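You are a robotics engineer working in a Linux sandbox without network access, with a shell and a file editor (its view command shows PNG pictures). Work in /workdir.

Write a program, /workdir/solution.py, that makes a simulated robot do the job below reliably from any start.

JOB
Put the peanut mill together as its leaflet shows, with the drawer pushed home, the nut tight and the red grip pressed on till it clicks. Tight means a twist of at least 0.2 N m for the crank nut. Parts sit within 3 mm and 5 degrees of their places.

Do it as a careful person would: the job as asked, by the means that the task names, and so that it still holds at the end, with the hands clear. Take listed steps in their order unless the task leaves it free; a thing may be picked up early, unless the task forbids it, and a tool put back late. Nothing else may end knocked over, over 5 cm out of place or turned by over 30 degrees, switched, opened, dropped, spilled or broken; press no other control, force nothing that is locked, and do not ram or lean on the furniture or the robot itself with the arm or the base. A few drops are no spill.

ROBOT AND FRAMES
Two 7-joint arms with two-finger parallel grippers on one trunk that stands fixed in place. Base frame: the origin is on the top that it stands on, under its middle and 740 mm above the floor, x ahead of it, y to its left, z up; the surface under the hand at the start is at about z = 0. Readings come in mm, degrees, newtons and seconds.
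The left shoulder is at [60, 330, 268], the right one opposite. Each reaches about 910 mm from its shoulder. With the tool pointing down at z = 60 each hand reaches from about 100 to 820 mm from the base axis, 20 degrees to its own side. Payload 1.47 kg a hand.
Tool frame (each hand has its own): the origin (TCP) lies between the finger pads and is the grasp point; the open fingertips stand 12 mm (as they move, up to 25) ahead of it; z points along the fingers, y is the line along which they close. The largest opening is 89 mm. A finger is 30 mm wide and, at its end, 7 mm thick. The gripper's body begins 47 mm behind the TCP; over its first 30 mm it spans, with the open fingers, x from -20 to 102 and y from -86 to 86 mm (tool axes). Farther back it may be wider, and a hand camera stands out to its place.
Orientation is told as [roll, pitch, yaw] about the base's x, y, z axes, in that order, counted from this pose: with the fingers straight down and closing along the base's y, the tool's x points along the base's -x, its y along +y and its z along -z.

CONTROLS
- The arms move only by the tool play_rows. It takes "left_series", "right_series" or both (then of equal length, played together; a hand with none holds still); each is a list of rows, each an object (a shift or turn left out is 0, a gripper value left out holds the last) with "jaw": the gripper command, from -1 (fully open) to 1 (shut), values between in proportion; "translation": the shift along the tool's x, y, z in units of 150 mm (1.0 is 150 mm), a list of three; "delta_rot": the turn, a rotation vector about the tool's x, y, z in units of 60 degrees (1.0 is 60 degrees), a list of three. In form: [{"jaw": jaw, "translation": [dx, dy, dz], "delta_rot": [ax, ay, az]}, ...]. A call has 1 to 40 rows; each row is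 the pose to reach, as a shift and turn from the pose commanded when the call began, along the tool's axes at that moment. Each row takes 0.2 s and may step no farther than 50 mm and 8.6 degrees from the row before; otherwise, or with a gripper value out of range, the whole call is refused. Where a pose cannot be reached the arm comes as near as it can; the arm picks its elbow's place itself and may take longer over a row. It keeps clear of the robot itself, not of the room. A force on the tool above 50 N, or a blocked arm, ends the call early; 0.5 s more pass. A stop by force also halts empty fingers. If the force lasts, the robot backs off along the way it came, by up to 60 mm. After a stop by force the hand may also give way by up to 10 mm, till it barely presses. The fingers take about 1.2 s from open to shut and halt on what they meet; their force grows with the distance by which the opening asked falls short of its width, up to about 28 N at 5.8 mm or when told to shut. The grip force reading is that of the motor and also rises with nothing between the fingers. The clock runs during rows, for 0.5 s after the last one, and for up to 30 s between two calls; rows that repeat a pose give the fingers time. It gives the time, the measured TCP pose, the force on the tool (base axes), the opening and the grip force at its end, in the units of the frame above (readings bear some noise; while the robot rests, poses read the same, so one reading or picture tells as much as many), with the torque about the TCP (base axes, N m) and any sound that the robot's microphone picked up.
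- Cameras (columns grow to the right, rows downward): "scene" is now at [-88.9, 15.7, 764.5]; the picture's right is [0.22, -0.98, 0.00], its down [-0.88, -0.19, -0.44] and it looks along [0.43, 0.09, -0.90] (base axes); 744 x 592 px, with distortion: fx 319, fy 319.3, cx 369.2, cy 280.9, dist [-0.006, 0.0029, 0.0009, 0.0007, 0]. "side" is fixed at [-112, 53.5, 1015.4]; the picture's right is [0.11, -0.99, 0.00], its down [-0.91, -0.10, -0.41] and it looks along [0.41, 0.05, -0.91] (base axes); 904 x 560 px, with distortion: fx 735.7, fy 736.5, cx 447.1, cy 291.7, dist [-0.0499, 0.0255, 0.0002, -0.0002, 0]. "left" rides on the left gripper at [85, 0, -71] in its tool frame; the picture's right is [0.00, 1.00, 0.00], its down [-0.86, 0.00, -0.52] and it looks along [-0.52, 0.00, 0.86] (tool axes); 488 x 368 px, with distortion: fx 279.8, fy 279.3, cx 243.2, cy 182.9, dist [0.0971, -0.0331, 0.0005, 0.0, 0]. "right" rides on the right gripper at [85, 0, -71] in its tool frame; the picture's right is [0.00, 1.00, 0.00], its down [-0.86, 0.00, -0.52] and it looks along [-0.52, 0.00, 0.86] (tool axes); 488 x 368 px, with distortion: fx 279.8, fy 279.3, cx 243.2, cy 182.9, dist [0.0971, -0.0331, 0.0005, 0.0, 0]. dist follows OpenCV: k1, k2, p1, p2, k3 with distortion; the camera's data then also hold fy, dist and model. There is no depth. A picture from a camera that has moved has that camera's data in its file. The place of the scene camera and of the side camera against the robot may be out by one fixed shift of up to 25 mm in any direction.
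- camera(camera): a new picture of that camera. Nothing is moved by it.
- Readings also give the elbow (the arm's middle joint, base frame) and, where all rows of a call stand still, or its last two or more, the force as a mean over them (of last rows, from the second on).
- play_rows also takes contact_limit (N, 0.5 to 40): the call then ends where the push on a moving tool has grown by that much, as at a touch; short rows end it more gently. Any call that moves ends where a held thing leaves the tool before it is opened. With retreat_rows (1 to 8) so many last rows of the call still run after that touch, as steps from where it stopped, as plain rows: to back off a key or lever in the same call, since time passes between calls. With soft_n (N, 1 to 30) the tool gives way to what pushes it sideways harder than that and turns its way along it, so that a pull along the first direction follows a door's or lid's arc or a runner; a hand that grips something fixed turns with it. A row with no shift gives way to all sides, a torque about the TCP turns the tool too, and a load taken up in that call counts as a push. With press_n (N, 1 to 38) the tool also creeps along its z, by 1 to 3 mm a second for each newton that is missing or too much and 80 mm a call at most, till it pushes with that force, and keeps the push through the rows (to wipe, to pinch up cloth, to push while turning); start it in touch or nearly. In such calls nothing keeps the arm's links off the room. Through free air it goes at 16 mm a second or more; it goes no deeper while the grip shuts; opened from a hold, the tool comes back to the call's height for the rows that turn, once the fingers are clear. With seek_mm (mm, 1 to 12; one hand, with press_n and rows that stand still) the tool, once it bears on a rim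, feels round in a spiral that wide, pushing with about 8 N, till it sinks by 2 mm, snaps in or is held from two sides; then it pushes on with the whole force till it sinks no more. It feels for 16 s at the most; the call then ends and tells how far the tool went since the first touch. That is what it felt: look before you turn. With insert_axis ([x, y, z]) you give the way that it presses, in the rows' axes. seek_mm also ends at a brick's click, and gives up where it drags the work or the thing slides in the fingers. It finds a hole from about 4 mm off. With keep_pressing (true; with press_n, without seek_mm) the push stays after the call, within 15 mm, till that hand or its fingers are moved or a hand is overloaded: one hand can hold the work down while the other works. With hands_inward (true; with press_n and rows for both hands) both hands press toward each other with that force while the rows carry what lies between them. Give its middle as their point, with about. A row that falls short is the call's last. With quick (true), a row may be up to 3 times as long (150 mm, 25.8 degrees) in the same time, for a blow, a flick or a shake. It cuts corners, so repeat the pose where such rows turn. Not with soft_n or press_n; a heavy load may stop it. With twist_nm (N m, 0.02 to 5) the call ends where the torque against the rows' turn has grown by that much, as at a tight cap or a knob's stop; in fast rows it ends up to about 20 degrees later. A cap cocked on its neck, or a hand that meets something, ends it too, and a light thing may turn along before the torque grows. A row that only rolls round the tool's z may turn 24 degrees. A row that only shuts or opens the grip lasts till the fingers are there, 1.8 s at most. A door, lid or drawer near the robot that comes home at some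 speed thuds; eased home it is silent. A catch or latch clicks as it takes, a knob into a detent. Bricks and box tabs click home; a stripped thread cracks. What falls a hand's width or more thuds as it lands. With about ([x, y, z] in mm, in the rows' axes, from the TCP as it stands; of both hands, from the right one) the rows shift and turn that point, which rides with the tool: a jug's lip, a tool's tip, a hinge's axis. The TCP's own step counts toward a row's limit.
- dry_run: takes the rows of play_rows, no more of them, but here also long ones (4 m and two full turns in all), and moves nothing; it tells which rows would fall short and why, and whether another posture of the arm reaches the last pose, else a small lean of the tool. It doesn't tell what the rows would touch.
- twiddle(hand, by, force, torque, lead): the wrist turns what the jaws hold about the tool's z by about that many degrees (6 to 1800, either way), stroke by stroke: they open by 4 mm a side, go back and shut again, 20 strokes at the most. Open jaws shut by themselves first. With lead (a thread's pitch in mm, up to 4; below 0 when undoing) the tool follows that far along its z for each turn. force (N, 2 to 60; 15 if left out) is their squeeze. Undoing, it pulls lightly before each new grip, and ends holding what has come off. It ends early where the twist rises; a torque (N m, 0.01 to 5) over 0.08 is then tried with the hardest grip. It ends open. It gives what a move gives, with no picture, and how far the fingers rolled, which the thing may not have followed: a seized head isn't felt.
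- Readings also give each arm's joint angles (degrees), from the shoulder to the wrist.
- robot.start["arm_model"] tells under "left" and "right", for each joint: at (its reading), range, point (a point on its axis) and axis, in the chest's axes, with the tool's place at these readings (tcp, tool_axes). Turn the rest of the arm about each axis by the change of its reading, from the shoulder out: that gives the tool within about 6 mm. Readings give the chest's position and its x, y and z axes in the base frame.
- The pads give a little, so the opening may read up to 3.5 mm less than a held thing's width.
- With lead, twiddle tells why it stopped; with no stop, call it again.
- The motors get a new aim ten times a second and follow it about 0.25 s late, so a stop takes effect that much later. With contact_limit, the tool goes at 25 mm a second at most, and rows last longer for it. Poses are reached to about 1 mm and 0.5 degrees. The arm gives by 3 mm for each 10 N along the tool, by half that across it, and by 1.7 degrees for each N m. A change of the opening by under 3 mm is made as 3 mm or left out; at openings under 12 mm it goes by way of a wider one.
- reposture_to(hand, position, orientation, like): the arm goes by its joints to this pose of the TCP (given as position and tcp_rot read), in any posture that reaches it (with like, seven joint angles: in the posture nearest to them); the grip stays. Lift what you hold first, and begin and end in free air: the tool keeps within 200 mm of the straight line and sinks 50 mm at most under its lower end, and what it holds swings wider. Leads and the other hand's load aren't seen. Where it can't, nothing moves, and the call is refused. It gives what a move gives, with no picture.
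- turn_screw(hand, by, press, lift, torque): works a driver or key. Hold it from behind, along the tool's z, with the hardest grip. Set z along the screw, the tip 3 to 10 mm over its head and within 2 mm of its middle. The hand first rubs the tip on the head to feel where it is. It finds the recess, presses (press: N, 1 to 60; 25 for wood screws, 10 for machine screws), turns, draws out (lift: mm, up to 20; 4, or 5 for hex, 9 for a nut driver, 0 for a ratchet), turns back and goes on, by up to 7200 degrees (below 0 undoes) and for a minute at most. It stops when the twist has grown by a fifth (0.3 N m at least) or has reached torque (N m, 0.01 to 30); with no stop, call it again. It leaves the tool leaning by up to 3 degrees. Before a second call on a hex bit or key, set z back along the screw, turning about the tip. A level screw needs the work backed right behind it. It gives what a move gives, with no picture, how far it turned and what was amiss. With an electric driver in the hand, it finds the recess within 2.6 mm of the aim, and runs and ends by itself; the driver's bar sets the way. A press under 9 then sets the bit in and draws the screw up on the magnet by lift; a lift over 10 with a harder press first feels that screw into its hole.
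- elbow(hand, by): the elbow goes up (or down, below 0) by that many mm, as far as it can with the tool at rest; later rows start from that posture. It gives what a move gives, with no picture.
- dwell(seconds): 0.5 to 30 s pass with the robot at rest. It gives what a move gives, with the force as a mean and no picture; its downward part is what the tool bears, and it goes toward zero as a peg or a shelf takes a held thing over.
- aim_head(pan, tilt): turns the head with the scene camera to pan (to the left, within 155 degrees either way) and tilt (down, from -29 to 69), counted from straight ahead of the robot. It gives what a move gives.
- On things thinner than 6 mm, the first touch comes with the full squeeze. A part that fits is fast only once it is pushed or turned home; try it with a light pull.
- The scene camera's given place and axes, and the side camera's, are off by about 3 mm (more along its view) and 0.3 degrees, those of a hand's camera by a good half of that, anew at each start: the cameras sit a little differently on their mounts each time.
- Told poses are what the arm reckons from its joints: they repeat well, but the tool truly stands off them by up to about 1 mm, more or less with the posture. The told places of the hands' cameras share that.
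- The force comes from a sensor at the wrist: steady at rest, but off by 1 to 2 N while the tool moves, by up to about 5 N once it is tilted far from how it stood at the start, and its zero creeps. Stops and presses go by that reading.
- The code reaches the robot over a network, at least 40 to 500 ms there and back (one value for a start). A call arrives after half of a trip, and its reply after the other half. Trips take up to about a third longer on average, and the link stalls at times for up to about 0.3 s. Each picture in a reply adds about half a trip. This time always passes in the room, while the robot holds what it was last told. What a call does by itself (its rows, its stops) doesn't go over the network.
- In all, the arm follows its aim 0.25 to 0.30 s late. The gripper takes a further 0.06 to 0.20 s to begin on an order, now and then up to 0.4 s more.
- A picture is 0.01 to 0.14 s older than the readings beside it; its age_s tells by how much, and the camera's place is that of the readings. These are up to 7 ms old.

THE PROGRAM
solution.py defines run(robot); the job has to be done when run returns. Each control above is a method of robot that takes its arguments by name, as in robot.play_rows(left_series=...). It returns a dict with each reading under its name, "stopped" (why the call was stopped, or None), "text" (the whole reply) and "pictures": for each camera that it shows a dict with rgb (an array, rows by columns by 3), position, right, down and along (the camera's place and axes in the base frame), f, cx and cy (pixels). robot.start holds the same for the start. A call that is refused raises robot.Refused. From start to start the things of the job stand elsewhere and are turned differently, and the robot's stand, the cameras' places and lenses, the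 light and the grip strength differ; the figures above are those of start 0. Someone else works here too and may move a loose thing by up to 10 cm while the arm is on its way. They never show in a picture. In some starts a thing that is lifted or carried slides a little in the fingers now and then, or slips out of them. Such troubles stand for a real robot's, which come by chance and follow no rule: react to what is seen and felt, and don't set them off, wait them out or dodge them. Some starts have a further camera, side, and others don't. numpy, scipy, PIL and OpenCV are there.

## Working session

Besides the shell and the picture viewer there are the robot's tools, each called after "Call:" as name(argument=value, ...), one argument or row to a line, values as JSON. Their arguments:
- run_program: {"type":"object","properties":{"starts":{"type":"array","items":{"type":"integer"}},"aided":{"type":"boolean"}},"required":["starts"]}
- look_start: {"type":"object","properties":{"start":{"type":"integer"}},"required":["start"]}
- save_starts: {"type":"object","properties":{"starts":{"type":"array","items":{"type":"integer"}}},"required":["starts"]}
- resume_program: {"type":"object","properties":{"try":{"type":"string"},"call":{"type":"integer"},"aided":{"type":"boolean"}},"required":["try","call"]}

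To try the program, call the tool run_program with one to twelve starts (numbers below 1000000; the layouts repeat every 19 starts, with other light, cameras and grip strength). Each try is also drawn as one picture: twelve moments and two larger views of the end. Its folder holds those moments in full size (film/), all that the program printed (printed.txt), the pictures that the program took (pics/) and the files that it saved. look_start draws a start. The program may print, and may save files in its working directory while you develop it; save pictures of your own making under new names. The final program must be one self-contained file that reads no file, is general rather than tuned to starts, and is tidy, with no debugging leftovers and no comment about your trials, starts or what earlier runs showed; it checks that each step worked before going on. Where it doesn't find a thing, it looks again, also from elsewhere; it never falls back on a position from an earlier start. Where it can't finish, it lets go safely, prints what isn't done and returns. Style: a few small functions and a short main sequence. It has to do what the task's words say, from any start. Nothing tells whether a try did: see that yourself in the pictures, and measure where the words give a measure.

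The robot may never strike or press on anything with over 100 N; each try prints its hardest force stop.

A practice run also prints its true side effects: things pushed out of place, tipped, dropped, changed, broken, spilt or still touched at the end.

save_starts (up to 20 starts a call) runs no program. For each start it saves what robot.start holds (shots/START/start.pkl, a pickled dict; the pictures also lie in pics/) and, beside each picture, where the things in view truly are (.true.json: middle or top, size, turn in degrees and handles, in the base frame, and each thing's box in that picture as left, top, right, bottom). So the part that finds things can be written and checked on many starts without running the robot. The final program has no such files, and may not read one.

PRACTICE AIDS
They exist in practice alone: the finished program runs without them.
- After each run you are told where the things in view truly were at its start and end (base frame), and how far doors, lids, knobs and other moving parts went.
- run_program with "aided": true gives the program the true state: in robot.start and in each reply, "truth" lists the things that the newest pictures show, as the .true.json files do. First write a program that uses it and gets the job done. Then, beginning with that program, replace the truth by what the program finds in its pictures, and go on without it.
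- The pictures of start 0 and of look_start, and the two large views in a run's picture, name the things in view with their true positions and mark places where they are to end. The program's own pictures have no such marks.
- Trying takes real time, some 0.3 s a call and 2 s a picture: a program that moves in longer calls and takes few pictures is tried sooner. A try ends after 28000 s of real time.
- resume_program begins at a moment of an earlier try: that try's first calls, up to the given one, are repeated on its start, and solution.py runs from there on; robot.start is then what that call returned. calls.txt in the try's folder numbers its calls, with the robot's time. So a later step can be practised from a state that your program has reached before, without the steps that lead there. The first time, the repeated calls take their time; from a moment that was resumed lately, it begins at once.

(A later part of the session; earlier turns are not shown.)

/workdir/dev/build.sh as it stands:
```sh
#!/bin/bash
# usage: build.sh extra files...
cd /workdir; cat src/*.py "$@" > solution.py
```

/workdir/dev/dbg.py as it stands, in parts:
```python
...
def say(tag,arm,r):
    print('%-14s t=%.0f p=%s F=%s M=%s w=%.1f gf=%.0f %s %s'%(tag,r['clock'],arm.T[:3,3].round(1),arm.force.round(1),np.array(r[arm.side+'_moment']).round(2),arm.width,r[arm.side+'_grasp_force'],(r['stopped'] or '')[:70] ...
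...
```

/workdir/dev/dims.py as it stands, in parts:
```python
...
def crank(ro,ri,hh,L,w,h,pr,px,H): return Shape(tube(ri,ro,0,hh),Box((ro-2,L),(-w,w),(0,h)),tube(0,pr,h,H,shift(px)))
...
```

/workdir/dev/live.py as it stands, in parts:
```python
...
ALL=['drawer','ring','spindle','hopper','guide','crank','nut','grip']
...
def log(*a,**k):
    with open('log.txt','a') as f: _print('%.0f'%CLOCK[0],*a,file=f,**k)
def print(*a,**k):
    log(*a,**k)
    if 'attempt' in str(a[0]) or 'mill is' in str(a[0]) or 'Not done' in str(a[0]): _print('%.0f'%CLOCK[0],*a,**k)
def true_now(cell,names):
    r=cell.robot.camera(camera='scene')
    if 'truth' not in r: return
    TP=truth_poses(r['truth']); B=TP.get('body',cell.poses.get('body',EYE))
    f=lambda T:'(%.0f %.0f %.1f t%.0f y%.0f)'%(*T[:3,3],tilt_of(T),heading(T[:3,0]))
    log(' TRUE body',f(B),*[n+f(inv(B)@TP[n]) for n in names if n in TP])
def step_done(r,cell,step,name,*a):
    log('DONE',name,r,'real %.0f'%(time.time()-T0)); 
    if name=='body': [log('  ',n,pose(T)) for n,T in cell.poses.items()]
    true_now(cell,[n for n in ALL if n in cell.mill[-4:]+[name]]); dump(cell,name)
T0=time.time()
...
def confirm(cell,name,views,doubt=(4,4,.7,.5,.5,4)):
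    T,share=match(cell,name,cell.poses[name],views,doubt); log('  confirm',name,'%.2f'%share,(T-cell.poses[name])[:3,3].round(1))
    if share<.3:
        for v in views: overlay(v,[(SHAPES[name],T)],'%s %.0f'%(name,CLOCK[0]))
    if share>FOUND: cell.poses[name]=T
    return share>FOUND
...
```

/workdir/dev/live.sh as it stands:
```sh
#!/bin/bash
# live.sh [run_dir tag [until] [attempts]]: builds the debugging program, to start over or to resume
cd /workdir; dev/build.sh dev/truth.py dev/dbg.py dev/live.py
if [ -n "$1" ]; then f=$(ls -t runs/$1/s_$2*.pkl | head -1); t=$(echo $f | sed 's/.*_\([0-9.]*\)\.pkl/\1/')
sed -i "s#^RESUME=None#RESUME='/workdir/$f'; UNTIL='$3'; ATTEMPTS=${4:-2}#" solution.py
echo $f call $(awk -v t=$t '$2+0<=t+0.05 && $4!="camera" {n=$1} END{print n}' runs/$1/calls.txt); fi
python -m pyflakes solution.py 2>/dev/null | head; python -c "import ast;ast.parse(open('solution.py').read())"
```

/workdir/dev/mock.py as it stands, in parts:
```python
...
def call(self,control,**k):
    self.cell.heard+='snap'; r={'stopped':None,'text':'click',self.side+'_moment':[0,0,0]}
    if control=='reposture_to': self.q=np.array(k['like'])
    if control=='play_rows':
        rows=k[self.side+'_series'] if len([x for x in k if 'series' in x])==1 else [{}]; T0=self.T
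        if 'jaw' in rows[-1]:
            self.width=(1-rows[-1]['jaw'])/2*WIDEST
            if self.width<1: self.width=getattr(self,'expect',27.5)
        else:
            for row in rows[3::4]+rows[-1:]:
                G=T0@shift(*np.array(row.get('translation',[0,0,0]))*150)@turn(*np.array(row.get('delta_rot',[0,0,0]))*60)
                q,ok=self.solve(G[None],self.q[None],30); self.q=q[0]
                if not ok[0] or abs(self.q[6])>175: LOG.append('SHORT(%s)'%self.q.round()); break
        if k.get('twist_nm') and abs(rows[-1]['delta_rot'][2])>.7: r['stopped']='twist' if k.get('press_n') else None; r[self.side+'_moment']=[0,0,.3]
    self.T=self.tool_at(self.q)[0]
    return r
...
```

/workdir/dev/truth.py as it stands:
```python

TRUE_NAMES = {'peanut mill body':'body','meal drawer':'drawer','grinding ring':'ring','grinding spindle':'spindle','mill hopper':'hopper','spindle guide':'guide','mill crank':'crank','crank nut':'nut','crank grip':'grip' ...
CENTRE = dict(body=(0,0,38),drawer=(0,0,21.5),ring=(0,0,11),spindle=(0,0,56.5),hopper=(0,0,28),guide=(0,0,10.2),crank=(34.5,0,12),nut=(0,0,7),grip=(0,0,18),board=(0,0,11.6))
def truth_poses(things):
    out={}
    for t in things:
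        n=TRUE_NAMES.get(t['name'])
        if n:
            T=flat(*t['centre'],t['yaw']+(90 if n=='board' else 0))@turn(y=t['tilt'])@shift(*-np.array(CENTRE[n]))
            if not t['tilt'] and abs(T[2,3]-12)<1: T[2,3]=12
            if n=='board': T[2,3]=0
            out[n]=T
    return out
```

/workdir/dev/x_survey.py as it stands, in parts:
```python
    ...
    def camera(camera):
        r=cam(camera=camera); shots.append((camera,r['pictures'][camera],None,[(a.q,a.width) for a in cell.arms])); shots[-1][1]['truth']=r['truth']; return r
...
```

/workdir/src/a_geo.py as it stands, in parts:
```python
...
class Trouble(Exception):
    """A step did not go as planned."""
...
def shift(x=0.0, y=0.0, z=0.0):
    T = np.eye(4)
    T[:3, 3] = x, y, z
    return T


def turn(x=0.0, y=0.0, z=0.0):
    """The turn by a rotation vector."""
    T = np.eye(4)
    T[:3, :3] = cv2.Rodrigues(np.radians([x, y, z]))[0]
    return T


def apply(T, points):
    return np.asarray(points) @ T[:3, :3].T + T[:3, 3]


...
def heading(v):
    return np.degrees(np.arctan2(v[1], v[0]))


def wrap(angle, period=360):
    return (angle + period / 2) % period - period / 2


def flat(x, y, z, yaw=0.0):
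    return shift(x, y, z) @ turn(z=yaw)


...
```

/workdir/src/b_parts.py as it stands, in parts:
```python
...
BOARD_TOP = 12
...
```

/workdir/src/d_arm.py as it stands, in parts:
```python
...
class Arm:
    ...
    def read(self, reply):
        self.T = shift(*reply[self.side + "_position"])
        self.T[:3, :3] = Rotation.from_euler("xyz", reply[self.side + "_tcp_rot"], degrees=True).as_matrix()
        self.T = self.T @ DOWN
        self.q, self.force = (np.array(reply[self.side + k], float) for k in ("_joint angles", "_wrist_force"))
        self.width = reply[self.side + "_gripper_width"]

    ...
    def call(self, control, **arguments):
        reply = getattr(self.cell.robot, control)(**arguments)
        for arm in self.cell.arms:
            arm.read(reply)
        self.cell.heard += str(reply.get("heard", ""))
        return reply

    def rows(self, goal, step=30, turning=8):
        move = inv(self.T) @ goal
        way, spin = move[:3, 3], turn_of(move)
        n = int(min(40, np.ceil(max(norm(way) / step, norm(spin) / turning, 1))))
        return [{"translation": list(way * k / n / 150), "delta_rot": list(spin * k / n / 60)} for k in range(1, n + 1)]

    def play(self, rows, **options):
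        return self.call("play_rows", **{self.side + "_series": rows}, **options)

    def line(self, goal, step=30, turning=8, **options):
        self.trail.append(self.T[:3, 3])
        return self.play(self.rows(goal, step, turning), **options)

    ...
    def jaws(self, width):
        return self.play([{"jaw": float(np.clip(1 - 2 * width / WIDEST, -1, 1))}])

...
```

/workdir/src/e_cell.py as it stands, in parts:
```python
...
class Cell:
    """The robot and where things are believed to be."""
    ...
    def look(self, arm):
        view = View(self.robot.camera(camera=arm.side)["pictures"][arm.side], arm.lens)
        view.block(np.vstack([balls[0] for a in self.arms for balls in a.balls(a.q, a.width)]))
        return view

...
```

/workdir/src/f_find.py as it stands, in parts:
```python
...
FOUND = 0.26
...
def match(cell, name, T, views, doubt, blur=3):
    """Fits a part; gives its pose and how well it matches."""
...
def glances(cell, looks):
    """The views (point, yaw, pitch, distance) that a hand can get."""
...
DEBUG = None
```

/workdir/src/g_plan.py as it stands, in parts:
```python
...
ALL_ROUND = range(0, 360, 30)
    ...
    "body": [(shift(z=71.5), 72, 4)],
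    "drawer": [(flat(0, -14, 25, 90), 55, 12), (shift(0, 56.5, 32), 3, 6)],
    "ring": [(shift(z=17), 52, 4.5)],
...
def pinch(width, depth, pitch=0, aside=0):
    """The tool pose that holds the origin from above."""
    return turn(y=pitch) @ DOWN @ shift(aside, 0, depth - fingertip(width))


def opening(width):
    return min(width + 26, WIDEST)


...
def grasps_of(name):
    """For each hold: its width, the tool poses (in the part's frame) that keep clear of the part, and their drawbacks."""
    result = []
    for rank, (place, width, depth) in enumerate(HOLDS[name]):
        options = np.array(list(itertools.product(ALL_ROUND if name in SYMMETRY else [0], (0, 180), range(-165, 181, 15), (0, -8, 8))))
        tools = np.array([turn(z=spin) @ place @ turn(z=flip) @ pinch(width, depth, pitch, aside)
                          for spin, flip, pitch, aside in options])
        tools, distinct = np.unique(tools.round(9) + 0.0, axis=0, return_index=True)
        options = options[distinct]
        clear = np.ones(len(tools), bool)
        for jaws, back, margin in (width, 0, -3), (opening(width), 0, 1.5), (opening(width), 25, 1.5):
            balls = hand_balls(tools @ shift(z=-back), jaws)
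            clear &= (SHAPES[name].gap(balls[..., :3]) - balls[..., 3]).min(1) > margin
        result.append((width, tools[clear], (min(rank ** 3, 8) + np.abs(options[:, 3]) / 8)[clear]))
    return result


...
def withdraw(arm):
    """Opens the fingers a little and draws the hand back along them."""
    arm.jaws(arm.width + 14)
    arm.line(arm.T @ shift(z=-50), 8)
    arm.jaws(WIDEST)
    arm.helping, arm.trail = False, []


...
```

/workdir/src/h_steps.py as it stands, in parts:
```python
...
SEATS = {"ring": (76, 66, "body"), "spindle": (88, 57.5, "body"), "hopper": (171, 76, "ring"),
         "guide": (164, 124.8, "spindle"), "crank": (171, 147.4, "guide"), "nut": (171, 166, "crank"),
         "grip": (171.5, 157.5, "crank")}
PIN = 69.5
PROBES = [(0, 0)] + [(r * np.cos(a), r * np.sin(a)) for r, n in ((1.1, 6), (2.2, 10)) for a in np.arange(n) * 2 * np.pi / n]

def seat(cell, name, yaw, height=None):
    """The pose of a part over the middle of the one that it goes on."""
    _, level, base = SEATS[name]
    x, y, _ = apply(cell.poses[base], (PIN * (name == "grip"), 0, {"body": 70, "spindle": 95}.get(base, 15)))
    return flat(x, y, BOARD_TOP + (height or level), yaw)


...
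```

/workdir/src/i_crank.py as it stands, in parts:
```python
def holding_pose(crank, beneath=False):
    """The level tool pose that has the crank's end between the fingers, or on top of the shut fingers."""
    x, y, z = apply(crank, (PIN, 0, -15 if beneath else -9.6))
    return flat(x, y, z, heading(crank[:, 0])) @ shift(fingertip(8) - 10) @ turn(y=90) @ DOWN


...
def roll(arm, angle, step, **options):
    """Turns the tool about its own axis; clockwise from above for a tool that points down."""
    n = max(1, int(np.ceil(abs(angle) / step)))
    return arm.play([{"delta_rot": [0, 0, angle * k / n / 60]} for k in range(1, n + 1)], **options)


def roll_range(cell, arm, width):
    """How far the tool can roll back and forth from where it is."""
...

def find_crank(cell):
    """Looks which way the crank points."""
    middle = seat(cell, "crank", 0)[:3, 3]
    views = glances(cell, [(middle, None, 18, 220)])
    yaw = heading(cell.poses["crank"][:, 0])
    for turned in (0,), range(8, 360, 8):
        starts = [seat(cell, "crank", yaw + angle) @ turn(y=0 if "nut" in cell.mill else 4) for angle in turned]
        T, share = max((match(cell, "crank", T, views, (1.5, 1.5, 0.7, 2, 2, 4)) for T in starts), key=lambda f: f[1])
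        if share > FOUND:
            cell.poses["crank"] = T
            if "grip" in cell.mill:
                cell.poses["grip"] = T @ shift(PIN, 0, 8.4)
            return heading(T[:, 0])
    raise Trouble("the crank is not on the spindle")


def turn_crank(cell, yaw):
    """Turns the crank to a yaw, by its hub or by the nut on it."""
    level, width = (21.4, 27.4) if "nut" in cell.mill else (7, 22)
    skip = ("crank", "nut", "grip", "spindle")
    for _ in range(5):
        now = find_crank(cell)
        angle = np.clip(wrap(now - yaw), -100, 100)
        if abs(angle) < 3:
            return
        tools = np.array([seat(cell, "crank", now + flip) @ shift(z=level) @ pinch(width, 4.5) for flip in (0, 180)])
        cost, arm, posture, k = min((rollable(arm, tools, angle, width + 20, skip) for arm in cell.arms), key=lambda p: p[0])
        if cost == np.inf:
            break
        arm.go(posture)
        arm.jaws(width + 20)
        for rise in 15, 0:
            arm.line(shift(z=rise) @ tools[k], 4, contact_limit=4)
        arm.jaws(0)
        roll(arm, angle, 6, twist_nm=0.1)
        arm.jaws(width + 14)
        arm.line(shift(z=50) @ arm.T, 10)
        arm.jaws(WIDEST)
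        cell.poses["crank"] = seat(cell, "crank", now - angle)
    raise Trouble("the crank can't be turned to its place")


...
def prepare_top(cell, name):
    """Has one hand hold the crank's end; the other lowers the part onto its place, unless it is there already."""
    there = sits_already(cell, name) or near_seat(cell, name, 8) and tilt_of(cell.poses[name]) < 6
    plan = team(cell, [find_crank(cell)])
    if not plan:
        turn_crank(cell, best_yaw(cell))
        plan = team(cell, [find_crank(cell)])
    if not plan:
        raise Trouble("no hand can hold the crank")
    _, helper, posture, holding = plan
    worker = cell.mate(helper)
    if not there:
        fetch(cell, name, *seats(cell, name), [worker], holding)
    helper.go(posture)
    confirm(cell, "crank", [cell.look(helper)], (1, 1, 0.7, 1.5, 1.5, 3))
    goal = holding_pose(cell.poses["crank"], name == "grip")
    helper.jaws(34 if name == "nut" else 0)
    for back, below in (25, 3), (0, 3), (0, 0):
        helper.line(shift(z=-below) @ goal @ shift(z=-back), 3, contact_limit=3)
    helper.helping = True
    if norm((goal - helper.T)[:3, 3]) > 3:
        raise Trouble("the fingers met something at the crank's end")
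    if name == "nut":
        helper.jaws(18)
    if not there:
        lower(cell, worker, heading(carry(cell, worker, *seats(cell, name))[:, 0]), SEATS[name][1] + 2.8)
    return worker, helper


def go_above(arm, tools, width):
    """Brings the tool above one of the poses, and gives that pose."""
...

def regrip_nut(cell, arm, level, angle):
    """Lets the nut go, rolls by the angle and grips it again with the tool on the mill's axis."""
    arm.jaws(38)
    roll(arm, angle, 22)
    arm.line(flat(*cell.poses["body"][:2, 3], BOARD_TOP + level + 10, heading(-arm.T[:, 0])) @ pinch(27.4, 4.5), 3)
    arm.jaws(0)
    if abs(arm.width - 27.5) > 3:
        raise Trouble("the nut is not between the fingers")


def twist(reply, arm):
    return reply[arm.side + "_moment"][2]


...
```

View /workdir/runs/033_start1/film.png

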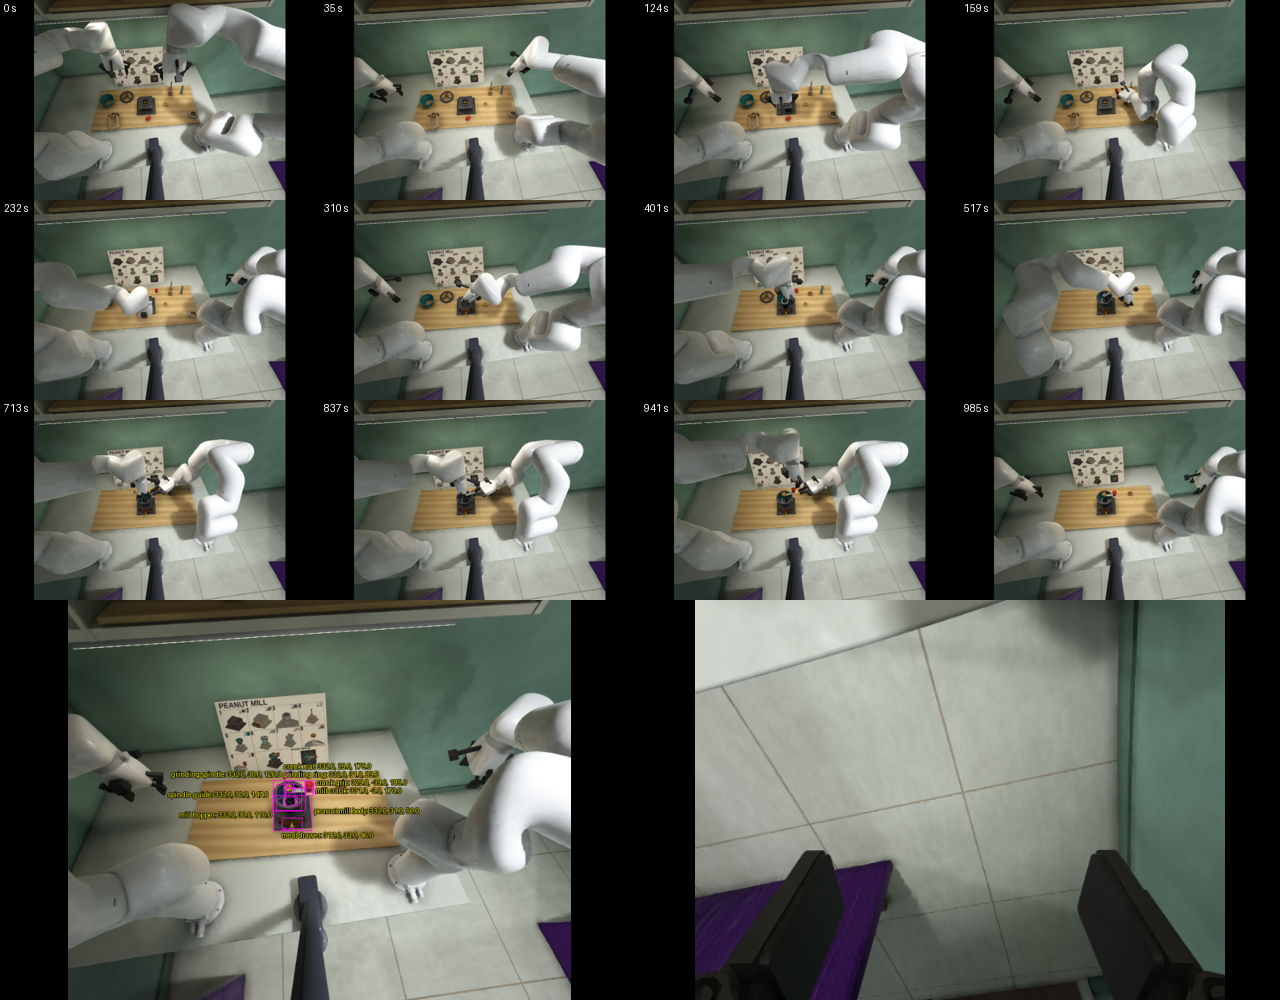

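```bash
cd /workdir; awk '$2>825 && $2<841' runs/033_start1/calls.txt; cat > dev/x3.py <<'E'
def run(robot):
    cell=Cell(robot); L,R=cell.arms
    def T():
        TP=truth_poses(robot.camera(camera='scene')['truth']); print('  ',*['%s %.0f'%(n,heading(TP[n][:,0])) for n in('spindle','crank','nut') if n in TP])
    T(); say('now',L,L.call('dwell',seconds=.5))
    for k in range(2): say('roll',L,roll(L,8,2)); T()
    L.jaws(38); roll(L,-60,20); L.jaws(0)
    for k in range(4): say('roll',L,roll(L,4,1))
    T(); L.jaws(38); roll(L,-16,20)
    r=L.call('twiddle',hand='left',by=40,force=60,torque=.4); say('tw',L,r); print(r['text'][-500:]); T()
E
dev/build.sh dev/truth.py dev/dbg.py dev/x3.py
```

```text
473 825.3 s play_rows
474 826.2 s play_rows
475 827.0 s play_rows
476 828.5 s play_rows
477 829.6 s dwell
478 836.7 s play_rows
479 837.9 s play_rows
480 840.0 s play_rows
```

Call:
resume_program(
  try="033_start1",
  call=478,
  aided=true,
)

```text
start 1: the program ran to its end; ended at 869 s after 18 calls; force stops 0; side effects: none; picture: runs/034_start1/film.png
truly, at the start (base frame, mm): peanut mill body middle [332.0, 32.0, 50.0], turned -93.0 degrees; meal drawer middle [245.0, 262.0, 34.0], turned 98.0 degrees; grinding ring middle [214.0, -300.0, 23.0], turned 77.0 degrees; grinding spindle middle [462.0, -186.0, 69.0], turned 100.0 degrees; mill hopper middle [401.0, 317.0, 40.0], turned 12.0 degrees; spindle guide middle [436.0, 181.0, 22.0], turned -93.0 degrees; mill crank middle [440.0, -277.0, 24.0], turned -23.0 degrees; crank nut middle [328.0, -118.0, 19.0], turned -141.0 degrees; crank grip middle [228.0, 24.0, 25.0], turned -55.0 degrees; peanut mill leaflet middle [646.0, 62.0, 133.0], turned -90.0 degrees; peanut mill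 board middle [342.0, 31.0, 12.0], turned -93.0 degrees; roast peanut dish middle [452.0, -259.0, 649.0], turned -90.0 degrees; lid finial middle [440.0, 67.0, 647.0], turned -90.0 degrees; new year tray board middle [560.0, -103.0, 626.0], turned -90.0 degrees; green pea dish middle [452.0, -353.0, 649.0], turned -90.0 degrees; new year tray middle [580.0, -85.0, 643.0], turned -90.0 degrees
truly, at the end (base frame, mm): peanut mill body middle [332.0, 32.0, 50.0], turned -93.0 degrees; meal drawer middle [312.0, 33.0, 46.0], turned -93.0 degrees; grinding ring middle [332.0, 31.0, 89.0], turned -108.0 degrees; grinding spindle middle [333.0, 31.0, 126.0], turned 105.0 degrees; mill hopper middle [333.0, 31.0, 116.0], turned -41.0 degrees; spindle guide middle [333.0, 31.0, 147.0], turned -98.0 degrees; mill crank middle [343.0, -1.0, 170.0], turned -73.0 degrees; crank nut middle [333.0, 30.0, 179.0], turned 120.0 degrees; crank grip middle [456.0, -65.0, 30.0], turned -161.0 degrees; peanut mill board middle [342.0, 31.0, 12.0], turned -93.0 degrees; peanut mill leaflet middle [646.0, 62.0, 133.0], turned -90.0 degrees
   spindle 105 crank -74 nut 160
now            t=838 p=[332.5  33.3 202.5] F=[ 3.   0.8 -0.2] M=[-0.08 -0.01  0.22] w=26.8 gf=28  
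roll           t=839 p=[332.9  33.1 202.5] F=[3.4 1.8 0. ] M=[-0.04  0.05  0.28] w=26.8 gf=28  
   spindle 105 crank -74 nut 153
roll           t=841 p=[333.1  33.1 202.5] F=[ 3.6  1.2 -0.1] M=[0.   0.05 0.3 ] w=26.8 gf=28  
   spindle 105 crank -74 nut 145
roll           t=847 p=[333.   32.9 202.3] F=[2.1 1.9 0.8] M=[-0.02  0.12  0.29] w=26.8 gf=28  
roll           t=848 p=[332.8  33.2 202.3] F=[3.2 1.2 0.1] M=[-0.12  0.02  0.32] w=26.8 gf=28  
roll           t=850 p=[332.7  33.1 202.2] F=[3.6 1.2 0.3] M=[-0.08  0.01  0.34] w=26.8 gf=28  
roll           t=851 p=[333.   33.1 202.2] F=[3.3 1.1 0.2] M=[-0.06  0.    0.37] w=26.8 gf=28  
   spindle 102 crank -77 nut 131
tw             t=868 p=[334.   33.2 202.8] F=[0.4 0.5 0. ] M=[-0.07  0.06  0.01] w=41.2 gf=0  {'fingers rolled': 40.0, 'strokes': 2}
328.9, 566.0]
right_position: [356.9, -45.2, 147.0]
right_tcp_rot: [125.9, 90.0, 55.0]
right_wrist_force: [0.4, 0.0, -0.4]
right_mean force: [0.3, 0.02, -0.37]
right_moment: [0.06, 0.02, 0.08]
right_gripper_width: 17.6
right_grasp_force: 0.1
right_joint angles: [5.7, 24.1, 1.3, 136.0, 78.2, 93.7, -160.4]
right_elbow: [226.0, -312.1, 514.1]
chest position: [0.0, 0.0, 268.1]
chest axes: [[1.0, 0.0, 0.0], [0.0, 1.0, 0.0], [0.0, 0.0, 1.0]]
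head pan, tilt: [-7.8, 56.8]
fingers rolled: 40.0
strokes: 2
   spindle 105 crank -73 nut 120
```

```bash
cd /workdir; cat > dev/ed.py <<'E'
def sub(p,*pairs):
    p='/workdir/'+p; s=open(p).read()
    for a,b in pairs:
        assert s.count(a)==1,(p,a,s.count(a))
        s=s.replace(a,b)
    open(p,'w').write(s)
def between(p,a,b,new):
    p='/workdir/'+p; s=open(p).read(); i=s.index(a); j=s.index(b,i) if b else len(s); open(p,'w').write(s[:i]+new+s[j:])
E
cd dev; python - <<'E'
from ed import *
sub('src/g_plan.py',
('(width, 0, -3), (opening(width), 0, 1.5)','(width, 0, -3), (width + 9, 0, 2), (opening(width), 0, 1.5)'),
('flat(0, -14, 25, 90)','flat(0, -12.5, 25, 90)'))
sub('src/i_crank.py',
('''    x, y, z = apply(crank, (PIN, 0, -15 if beneath else -9.6))
    return flat(x, y, z, heading''','''    x, y, _ = apply(crank, (PIN, 0, 0))
    return flat(x, y, BOARD_TOP + SEATS["crank"][1] - 15.5 * beneath, heading'''),
('(25, 3), (0, 3), (0, 0)','(25, 5), (0, 5), (0, 0)'),
('''        cell.poses["crank"] = seat(cell, "crank", now - angle)
''','''        note_crank(cell, seat(cell, "crank", now - angle))
'''),
('if abs(angle) < 3:','if abs(angle) < 1.5 + 0.5 * attempt:'),
('''    for _ in range(5):
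        now = find_crank''','''    for attempt in range(6):
        now = find_crank'''))
between('src/i_crank.py','def find_crank(','def turn_crank(','''def note_crank(cell, T):
    cell.poses["crank"] = T
    if "grip" in cell.mill:
        cell.poses["grip"] = T @ shift(PIN, 0, 8.4)


def find_crank(cell):
    """Looks which way the crank points."""
    def tried(angle):
        note_crank(cell, seat(cell, "crank", yaw + angle) @ turn(y=1 if "nut" in cell.mill else 5))
        return match(cell, "crank", cell.poses["crank"], views, (1.5, 1.5, 0.7, 2, 2, 4))

    yaw = heading(cell.poses["crank"][:, 0])
    views = glances(cell, [(seat(cell, "crank", 0)[:3, 3], None, 18, 220)])
    for angles in (0, -6, 6), range(0, 360, 8):
        T, share = max(map(tried, angles), key=lambda f: f[1])
        note_crank(cell, T)
        if DEBUG: print("crank share", share)
        if share > FOUND:
            return heading(T[:, 0])
    raise Trouble("the crank is not on the spindle")


''')
between('src/i_crank.py','def regrip_nut(',None,'''def regrip_nut(cell, arm, angle):
    """Lets the nut go, rolls by the angle and grips it again with the tool on the mill's axis."""
    arm.jaws(38)
    roll(arm, angle, 22)
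    arm.line(flat(*cell.poses["body"][:2, 3], cell.poses["nut"][2, 3] + 10, heading(-arm.T[:, 0])) @ pinch(27.4, 4.5), 3)
    idle = arm.twist
    arm.jaws(0)
    if abs(arm.width - 27.5) > 3:
        raise Trouble("the nut is not between the fingers")
    return idle


def run_nut_down(cell, arm):
    """Screws the nut down in long strokes till it meets the crank."""
    for _ in range(25):
        back, forth = roll_range(cell, arm, 38)
        regrip_nut(cell, arm, back)
        arm.play([{}] * 3, press_n=12)
        stopped = roll(arm, forth - back, 20, press_n=12, twist_nm=0.1)["stopped"]
        cell.poses["nut"][2, 3] = max(BOARD_TOP + NUT_HOME, cell.poses["nut"][2, 3] - (forth - back) / 360)
        if stopped:
            return
    raise Trouble("the nut does not run down")


def tighten_nut(cell, arm, helper):
    """Turns the nut in small steps, with the fingers closing across the crank; gives the greatest twist."""
    most = 0
    for _ in range(3):
        back, forth = roll_range(cell, arm, 38)
        across = wrap(heading(arm.T[:, 0]) - heading(helper.T[:, 2]) - 24, 180)
        idle = regrip_nut(cell, arm, min(across + np.array([-180, 0, 180]), key=lambda a: max(back - a, a + 48 - forth)))
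        for _ in range(6):
            roll(arm, 8, 2)
            most = max(most, arm.twist - idle)
            if most > 0.3:
                return most
    return most


def fit_nut(cell, name):
    worker, helper = prepare_top(cell, name)
    if worker.held:
        roll(worker, min(90, roll_range(cell, worker, 30)[1]), 15, press_n=4)
        cell.poses[name], worker.held = seat(cell, name, 0), None
    else:
        top = np.array([seat(cell, name, yaw, cell.poses[name][2, 3] - BOARD_TOP + 10) for yaw in ALL_ROUND])
        tool = go_above(worker, top @ pinch(27.4, 4.5), 45)
        worker.jaws(45)
        worker.line(tool, 4, contact_limit=4)
    for _ in range(3):
        run_nut_down(cell, worker)
        tight = tighten_nut(cell, worker, helper) > 0.23
        if tight:
            break
    withdraw(worker)
    cell.poses[name] = seat(cell, name, 0, NUT_HOME)
    seen = confirm(cell, name, [cell.look(worker), cell.look(helper)], (1.5, 1.5, 2, 1, 1, 1))
    withdraw(helper)
    if not (tight and seen and cell.poses[name][2, 3] < BOARD_TOP + NUT_HOME + 2.5):
        raise Trouble("the nut is not tight on the crank")
''')
sub('src/h_steps.py',('PIN = 69.5\n','PIN, NUT_HOME = 69.5, 160\n'))
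sub('src/d_arm.py',('self.width = reply[self.side + "_gripper_width"]','self.width, self.twist = reply[self.side + "_gripper_width"], reply[self.side + "_moment"][2]'))
sub('dev/mock.py',("        if k.get('twist_nm') and","        self.twist=.35*(abs(rows[-1].get('delta_rot',[0,0,0])[2]*60-8)<.01)\n        if k.get('twist_nm') and"))
sub('dev/live.py',("true_now(cell,[n for n in ALL if n in cell.mill[-4:]+[name]])","true_now(cell,[n for n in ALL if n in cell.mill[-2:]+[name] or n=='spindle' and n in cell.mill])"))
E
cat > v.sh <<'E'
#!/bin/bash
# filtered log: hides routine lines
d=${1:-$(ls -dt /workdir/runs/*/ | head -1)}; d=/workdir/runs/$(basename $d)
python3 - $d <<'P'
import sys,re
for l in open(sys.argv[1]+'/log.txt'):
    l=l.rstrip(); w=l.split()
    v=[abs(float(x)) for x in re.findall(r'-?\d+\.\d*',l.split('[',1)[1])] if '[' in l else [0]
    if len(w)<2: continue
    if w[1]=='confirm' and float(w[3])>=.31 and max(v)<2.5: continue
    if w[1]=='hold' and float(w[3])>=.3 and max(v[:3])<2.5 and max(v[3:]+[0])<6: continue
    if w[1]=='width' and abs(float(w[2])-float(w[3]))<2.5: continue
    if w[1]=='search' and float(w[3])>.31: continue
    if w[1]=='roll' and 'STOP' not in l and ('{}' in l and w[2]!='8' or 'press_n\': 12' in l or w[2]=='8' and float(re.findall(r'M \[.*, (.*)\]',l)[0])<.25): continue
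    if w[1]=='STOPPED' and l.endswith('None') or len(w)>2 and w[2].startswith('[') and 'tilt' in l and w[1] not in('->',): continue
    if w[1] in('team','survey') or w[1]=='DONE' and w[3]=='True' or w[1:3]==['crank','share'] and float(w[3])>.31: continue
    print(re.sub(' +',' ',l)[:190])
P
E
chmod +x v.sh; cd ..; dev/live.sh 033_start1 crank_489
```

```text
runs/033_start1/s_crank_489.4.pkl call 279
```

Call:
resume_program(
  try="033_start1",
  call=279,
  aided=true,
)

```text
start 1: the program ran to its end; ended at 804 s after 193 calls; force stops 0; side effects: none; picture: runs/035_start1/film.png
truly, at the start (base frame, mm): peanut mill body middle [332.0, 32.0, 50.0], turned -93.0 degrees; meal drawer middle [245.0, 262.0, 34.0], turned 98.0 degrees; grinding ring middle [214.0, -300.0, 23.0], turned 77.0 degrees; grinding spindle middle [462.0, -186.0, 69.0], turned 100.0 degrees; mill hopper middle [401.0, 317.0, 40.0], turned 12.0 degrees; spindle guide middle [436.0, 181.0, 22.0], turned -93.0 degrees; mill crank middle [440.0, -277.0, 24.0], turned -23.0 degrees; crank nut middle [328.0, -118.0, 19.0], turned -141.0 degrees; crank grip middle [228.0, 24.0, 25.0], turned -55.0 degrees; peanut mill leaflet middle [646.0, 62.0, 133.0], turned -90.0 degrees; peanut mill board middle [342.0, 31.0, 12.0], turned -93.0 degrees; roast peanut dish middle [452.0, -259.0, 649.0], turned -90.0 degrees; lid finial middle [440.0, 67.0, 647.0], turned -90.0 degrees; new year tray board middle [560.0, -103.0, 626.0], turned -90.0 degrees; green pea dish middle [452.0, -353.0, 649.0], turned -90.0 degrees; new year tray middle [580.0, -85.0, 643.0], turned -90.0 degrees
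truly, at the end (base frame, mm): peanut mill body middle [332.0, 32.0, 50.0], turned -93.0 degrees; meal drawer middle [312.0, 33.0, 46.0], turned -93.0 degrees; grinding ring middle [332.0, 31.0, 89.0], turned -108.0 degrees; grinding spindle middle [332.0, 31.0, 126.0], turned 85.0 degrees; mill hopper middle [333.0, 31.0, 116.0], turned -41.0 degrees; spindle guide middle [332.0, 31.0, 147.0], turned -99.0 degrees; mill crank middle [331.0, -3.0, 171.0], turned -93.0 degrees; crank nut middle [333.0, 30.0, 179.0], turned -151.0 degrees; crank grip middle [329.0, -38.0, 185.0], turned 142.0 degrees
```

```bash
cd /workdir; dev/v.sh
```

```text
494 crank yaw -62.1
497 clasp nut left tilt 0/0 [ 328.04 -117.81 12.1 ] tilt 0.1 yaw 0.0
548 hold nut 0.36 548 slid 0.47 548 [ 1.2 -1.1 2.4] [ 1. 1. 18.]
557 touch nut h 165.1 miss [ 0.7 -0.1 3.1] F [0.4 0.4 0.7]
559 roll 90 {'press_n': 4} z 209.1 F [1.5 1.1 4.3] M [-0.02, -0.12, 0.03] q7 -84
658 roll 320 {'press_n': 12, 'twist_nm': 0.1} z 199.6 F [-1.7 -1. 0.4] M [-0.05, 0.12, -0.16] q7 -26 STOP
664 roll 8 {} z 202.4 F [2.2 2.1 0.3] M [-0.02, -0.02, 0.26] q7 -2
666 roll 8 {} z 202.4 F [2.9 2.7 0.2] M [-0.03, 0.03, 0.36] q7 -10
676 TRUE body (332 32 12.0 t0 y-93) spindle(2 1 57.5 t1 y-154) guide(-0 2 124.8 t0 y-6) crank(-1 1 147.6 t1 y28) nut(1 2 160.0 t1 y-30)
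684 crank yaw -65.0
686 clasp grip left tilt 0/0 [454.9 -65.12 12.88] tilt 0.2 yaw 30.0
749 line left miss 3.2 [0.2 0.1 0.6] stopped
750 line right miss 1.3 [ 0.2 0.2 -0.6] stopped
762 HEARD snap
776 TRUE body (332 32 12.0 t0 y-93) spindle(2 1 57.5 t1 y-153) crank(-0 0 147.6 t1 y28) nut(2 1 160.0 t1 y-29) grip(61 34 155.0 t1 y-96)
784 crank yaw -64.4
794 roll 29 {'twist_nm': 0.1} z 201.4 F [0.5 0.5 0.1] M [-0.05, 0.03, 0.0] q7 -45
801 crank yaw -92.7
801 TRUE body (332 32 12.0 t0 y-93) spindle(2 0 57.5 t1 y178) crank(0 1 147.6 t1 y-0) nut(2 1 160.0 t1 y-58) grip(70 1 155.0 t1 y-125)
804 TRUE body (332 32 12.0 t0 y-93) drawer(0 -20 12.5 t0 y-0) ring(1 0 66.0 t0 y-15) spindle(2 0 57.5 t1 y178) hopper(1 1 76.0 t0 y52) guide(1 0 124.8 t0 y-6) crank(0 1 147.6 t1 y-0) nut(2 1
```

```bash
cd /workdir; dev/live.sh
```

```text
(no output)
```

Call:
run_program(
  starts=[38,42,55,44,40,51],
  aided=true,
)

```text
start 38: the program ran to its end; ended at 1357 s after 759 calls; force stops 0; side effects: none; picture: runs/036_start38/film.png
truly, at the start (base frame, mm): peanut mill body middle [361.0, 30.0, 50.0], turned -95.0 degrees; meal drawer middle [214.0, 185.0, 34.0], turned -35.0 degrees; grinding ring middle [195.0, 42.0, 23.0], turned -170.0 degrees; grinding spindle middle [348.0, -94.0, 22.0], turned 63.0 degrees; mill hopper middle [403.0, 380.0, 40.0], turned 69.0 degrees; spindle guide middle [363.0, 199.0, 22.0], turned 23.0 degrees; mill crank middle [481.0, -209.0, 24.0], turned -44.0 degrees; crank nut middle [386.0, -248.0, 19.0], turned -175.0 degrees; crank grip middle [120.0, -254.0, 13.0], turned 63.0 degrees; peanut mill board middle [351.0, 65.0, 12.0], turned -91.0 degrees; lid finial middle [440.0, 117.0, 647.0], turned -90.0 degrees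; new year tray board middle [560.0, -53.0, 626.0], turned -90.0 degrees; peanut mill leaflet middle [643.0, 82.0, 133.0], turned -90.0 degrees
truly, at the end (base frame, mm): peanut mill body middle [368.0, 24.0, 50.0], turned -89.0 degrees; meal drawer middle [347.0, 23.0, 46.0], turned -89.0 degrees; grinding ring middle [368.0, 23.0, 89.0], turned -135.0 degrees; grinding spindle middle [368.0, 22.0, 126.0], turned 0.0 degrees; mill hopper middle [368.0, 22.0, 116.0], turned 19.0 degrees; spindle guide middle [368.0, 22.0, 147.0], turned 34.0 degrees; mill crank middle [386.0, -7.0, 170.0], turned -58.0 degrees; crank nut middle [369.0, 21.0, 179.0], turned -135.0 degrees; crank grip middle [354.0, -182.0, 25.0], turned -101.0 degrees
523 spindle, attempt 1: the spindle does not go into its place
1228 grip, attempt 1: the grip does not sit in its place
1298 grip, attempt 2: the crank is not on the spindle
1310 grip, attempt 3: the crank is not on the spindle
1321 grip, attempt 4: the crank is not on the spindle
1332 grip, attempt 5: the crank is not on the spindle
1344 grip, attempt 6: the crank is not on the spindle
1357 Not done: grip

start 42: the program ran to its end; ended at 914 s after 573 calls; force stops 0; side effects: none; picture: runs/036_start42/film.png
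truly, at the start (base frame, mm): peanut mill body middle [377.0, -41.0, 50.0], turned 113.0 degrees; meal drawer middle [138.0, 6.0, 31.0], turned 174.0 degrees; grinding ring middle [176.0, -289.0, 23.0], turned 86.0 degrees; grinding spindle middle [472.0, -309.0, 69.0], turned -65.0 degrees; mill hopper middle [413.0, 348.0, 40.0], turned -124.0 degrees; spindle guide middle [365.0, 131.0, 22.0], turned 175.0 degrees; mill crank middle [279.0, -341.0, 24.0], turned -17.0 degrees; crank nut middle [310.0, -186.0, 19.0], turned 35.0 degrees; crank grip middle [162.0, -129.0, 25.0], turned -109.0 degrees; peanut mill leaflet middle [596.0, 56.0, 133.0], turned -90.0 degrees; peanut mill board middle [320.0, 0.0, 12.0], turned -90.0 degrees; window lid middle [540.0, 112.0, 661.0], turned -90.0 degrees; new year tray board middle [510.0, -153.0, 626.0], turned -90.0 degrees
truly, at the end (base frame, mm): peanut mill body middle [345.0, -35.0, 50.0], turned 123.0 degrees; meal drawer middle [362.0, -25.0, 46.0], turned 123.0 degrees; grinding ring middle [346.0, -35.0, 89.0], turned 90.0 degrees; grinding spindle middle [345.0, -35.0, 126.0], turned 1.0 degrees; mill hopper middle [345.0, -34.0, 116.0], turned -180.0 degrees; spindle guide middle [345.0, -34.0, 147.0], turned 117.0 degrees; mill crank middle [326.0, -7.0, 171.0], turned 124.0 degrees; crank nut middle [344.0, -34.0, 179.0], turned 116.0 degrees; crank grip middle [306.0, 22.0, 185.0], turned -17.0 degrees
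284 ring, attempt 1: the ring can't be brought to its place
538 crank, attempt 1: the crank does not sit in its place
914 The mill is put together.

start 55: the program ran to its end; ended at 837 s after 404 calls; force stops 0; side effects: none; picture: runs/036_start55/film.png
truly, at the start (base frame, mm): peanut mill body middle [373.0, 19.0, 50.0], turned 115.0 degrees; meal drawer middle [239.0, 208.0, 34.0], turned -166.0 degrees; grinding ring middle [131.0, -180.0, 18.0], turned 107.0 degrees; grinding spindle middle [375.0, -298.0, 69.0], turned -72.0 degrees; mill hopper middle [295.0, 371.0, 40.0], turned 116.0 degrees; spindle guide middle [405.0, 205.0, 22.0], turned -90.0 degrees; mill crank middle [312.0, -134.0, 24.0], turned -58.0 degrees; crank nut middle [282.0, -292.0, 19.0], turned -12.0 degrees; crank grip middle [239.0, -144.0, 25.0], turned -96.0 degrees; peanut mill board middle [320.0, 50.0, 12.0], turned -90.0 degrees; roast peanut dish middle [402.0, -259.0, 649.0], turned -90.0 degrees; new year tray board middle [510.0, -103.0, 626.0], turned -90.0 degrees; lid finial middle [390.0, 67.0, 647.0], turned -90.0 degrees; peanut mill leaflet middle [592.0, 50.0, 133.0], turned -90.0 degrees; new year tray middle [530.0, -85.0, 643.0], turned -90.0 degrees; sesame ball dish middle [510.0, -259.0, 649.0], turned -90.0 degrees
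truly, at the end (base frame, mm): peanut mill body middle [356.0, 21.0, 50.0], turned 126.0 degrees; meal drawer middle [371.0, 34.0, 46.0], turned 126.0 degrees; grinding ring middle [356.0, 21.0, 89.0], turned 125.0 degrees; grinding spindle middle [356.0, 22.0, 126.0], turned -37.0 degrees; mill hopper middle [356.0, 22.0, 116.0], turned 151.0 degrees; spindle guide middle [356.0, 22.0, 147.0], turned -114.0 degrees; mill crank middle [312.0, -134.0, 24.0], turned -58.0 degrees; crank nut middle [282.0, -292.0, 19.0], turned -12.0 degrees; crank grip middle [236.0, -144.0, 25.0], turned -152.0 degrees
375 ring, attempt 1: the fingers missed the ring
447 ring, attempt 2: the ring slipped out
768 crank, attempt 1: no hand can take the crank
781 crank, attempt 2: no hand can take the crank
792 crank, attempt 3: no hand can take the crank
803 crank, attempt 4: no hand can take the crank
814 crank, attempt 5: no hand can take the crank
826 crank, attempt 6: no hand can take the crank
837 Not done: crank, nut, grip

start 44: the program ran to its end; ended at 858 s after 517 calls; force stops 0; side effects: none; picture: runs/036_start44/film.png
truly, at the start (base frame, mm): peanut mill body middle [358.0, -39.0, 50.0], turned 45.0 degrees; meal drawer middle [316.0, 232.0, 34.0], turned -81.0 degrees; grinding ring middle [195.0, -137.0, 23.0], turned 2.0 degrees; grinding spindle middle [493.0, -148.0, 69.0], turned -100.0 degrees; mill hopper middle [528.0, 289.0, 40.0], turned 93.0 degrees; spindle guide middle [448.0, 157.0, 22.0], turned -91.0 degrees; mill crank middle [356.0, -251.0, 24.0], turned 152.0 degrees; crank nut middle [496.0, -45.0, 19.0], turned -14.0 degrees; crank grip middle [267.0, -312.0, 25.0], turned 139.0 degrees; lid finial middle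 [440.0, 17.0, 647.0], turned -90.0 degrees; roast peanut dish middle [452.0, -309.0, 649.0], turned -90.0 degrees; new year tray board middle [560.0, -153.0, 626.0], turned -90.0 degrees; peanut mill board middle [361.0, 3.0, 12.0], turned -91.0 degrees; green pea dish middle [452.0, -403.0, 649.0], turned -90.0 degrees; new year tray middle [580.0, -135.0, 643.0], turned -90.0 degrees; window lid middle [590.0, 112.0, 661.0], turned -90.0 degrees
truly, at the end (base frame, mm): peanut mill body middle [352.0, -32.0, 50.0], turned 45.0 degrees; meal drawer middle [367.0, -45.0, 46.0], turned 45.0 degrees; grinding ring middle [352.0, -31.0, 89.0], turned 16.0 degrees; grinding spindle middle [352.0, -30.0, 126.0], turned 100.0 degrees; mill hopper middle [353.0, -31.0, 116.0], turned 49.0 degrees; spindle guide middle [352.0, -30.0, 147.0], turned -79.0 degrees; mill crank middle [376.0, -6.0, 170.0], turned 44.0 degrees; crank nut middle [353.0, -29.0, 179.0], turned -40.0 degrees; crank grip middle [402.0, 19.0, 184.0], turned -69.0 degrees
858 The mill is put together.

start 40: the program ran to its end; ended at 786 s after 327 calls; force stops 0; side effects: none; picture: runs/036_start40/film.png
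truly, at the start (base frame, mm): peanut mill body middle [378.0, -34.0, 50.0], turned 90.0 degrees; meal drawer middle [228.0, 149.0, 34.0], turned 125.0 degrees; grinding ring middle [192.0, -270.0, 20.0], turned 57.0 degrees; grinding spindle middle [369.0, -139.0, 69.0], turned -137.0 degrees; mill hopper middle [364.0, 330.0, 40.0], turned 170.0 degrees; spindle guide middle [455.0, 155.0, 22.0], turned -90.0 degrees; mill crank middle [382.0, -320.0, 24.0], turned -42.0 degrees; crank nut middle [392.0, -220.0, 19.0], turned 160.0 degrees; crank grip middle [231.0, 14.0, 25.0], turned 133.0 degrees; peanut mill board middle [370.0, 0.0, 12.0], turned -90.0 degrees; peanut mill leaflet middle [643.0, -14.0, 133.0], turned -90.0 degrees; new year tray board middle [560.0, -153.0, 626.0], turned -90.0 degrees
truly, at the end (base frame, mm): peanut mill body middle [378.0, -34.0, 50.0], turned 90.0 degrees; meal drawer middle [398.0, -33.0, 46.0], turned 90.0 degrees; grinding ring middle [192.0, -270.0, 20.0], turned 57.0 degrees; grinding spindle middle [369.0, -139.0, 69.0], turned -137.0 degrees; mill hopper middle [364.0, 330.0, 40.0], turned 170.0 degrees; spindle guide middle [455.0, 155.0, 22.0], turned -90.0 degrees; mill crank middle [382.0, -320.0, 24.0], turned -42.0 degrees; crank nut middle [392.0, -220.0, 19.0], turned 160.0 degrees; crank grip middle [230.0, 12.0, 25.0], turned -171.0 degrees
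294 ring, attempt 1: the ring is nowhere to be seen
382 ring, attempt 2: the ring is nowhere to be seen
474 ring, attempt 3: the ring is nowhere to be seen
566 ring, attempt 4: the ring is nowhere to be seen
657 ring, attempt 5: the ring is nowhere to be seen
748 ring, attempt 6: the ring is nowhere to be seen
786 Not done: ring, spindle, hopper, guide, crank, nut, grip

start 51: the program ran to its end; ended at 1395 s after 890 calls; force stops 0; side effects: none; picture: runs/036_start51/film.png
truly, at the start (base frame, mm): peanut mill body middle [319.0, -336.0, 50.0], turned -38.0 degrees; meal drawer middle [299.0, 29.0, 34.0], turned 104.0 degrees; grinding ring middle [207.0, -170.0, 23.0], turned -79.0 degrees; grinding spindle middle [392.0, -186.0, 69.0], turned -130.0 degrees; mill hopper middle [467.0, 293.0, 40.0], turned -113.0 degrees; spindle guide middle [455.0, 155.0, 22.0], turned -90.0 degrees; mill crank middle [492.0, -277.0, 24.0], turned 33.0 degrees; crank nut middle [516.0, -159.0, 19.0], turned -83.0 degrees; crank grip middle [224.0, -63.0, 25.0], turned 19.0 degrees; lid finial middle [440.0, 17.0, 647.0], turned -90.0 degrees; peanut roll dish middle [452.0, -497.0, 649.0], turned -90.0 degrees; green pea dish middle [452.0, -403.0, 649.0], turned -90.0 degrees; new year tray board middle [560.0, -153.0, 626.0], turned -90.0 degrees; peanut mill board middle [370.0, 0.0, 12.0], turned -90.0 degrees; roast peanut dish middle [452.0, -309.0, 649.0], turned -90.0 degrees; new year tray middle [580.0, -135.0, 643.0], turned -90.0 degrees
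truly, at the end (base frame, mm): peanut mill body middle [319.0, -336.0, 50.0], turned -38.0 degrees; meal drawer middle [310.0, 28.0, 34.0], turned 30.0 degrees; grinding ring middle [207.0, -170.0, 23.0], turned -79.0 degrees; grinding spindle middle [392.0, -186.0, 69.0], turned -131.0 degrees; mill hopper middle [467.0, 293.0, 40.0], turned -113.0 degrees; spindle guide middle [455.0, 155.0, 22.0], turned -90.0 degrees; mill crank middle [492.0, -277.0, 24.0], turned 33.0 degrees; crank nut middle [516.0, -159.0, 19.0], turned -83.0 degrees; crank grip middle [224.0, -60.0, 25.0], turned 74.0 degrees
423 drawer, attempt 1: the drawer can't be taken in a way that suits its place
739 drawer, attempt 2: the drawer can't be taken in a way that suits its place
826 drawer, attempt 3: the arm met something on its way
962 drawer, attempt 4: the drawer does not sit well in the fingers
1325 drawer, attempt 5: the drawer can't be taken in a way that suits its place
1386 drawer, attempt 6: the drawer slipped out
1395 Not done: drawer, ring, spindle, hopper, guide, crank, nut, grip
```

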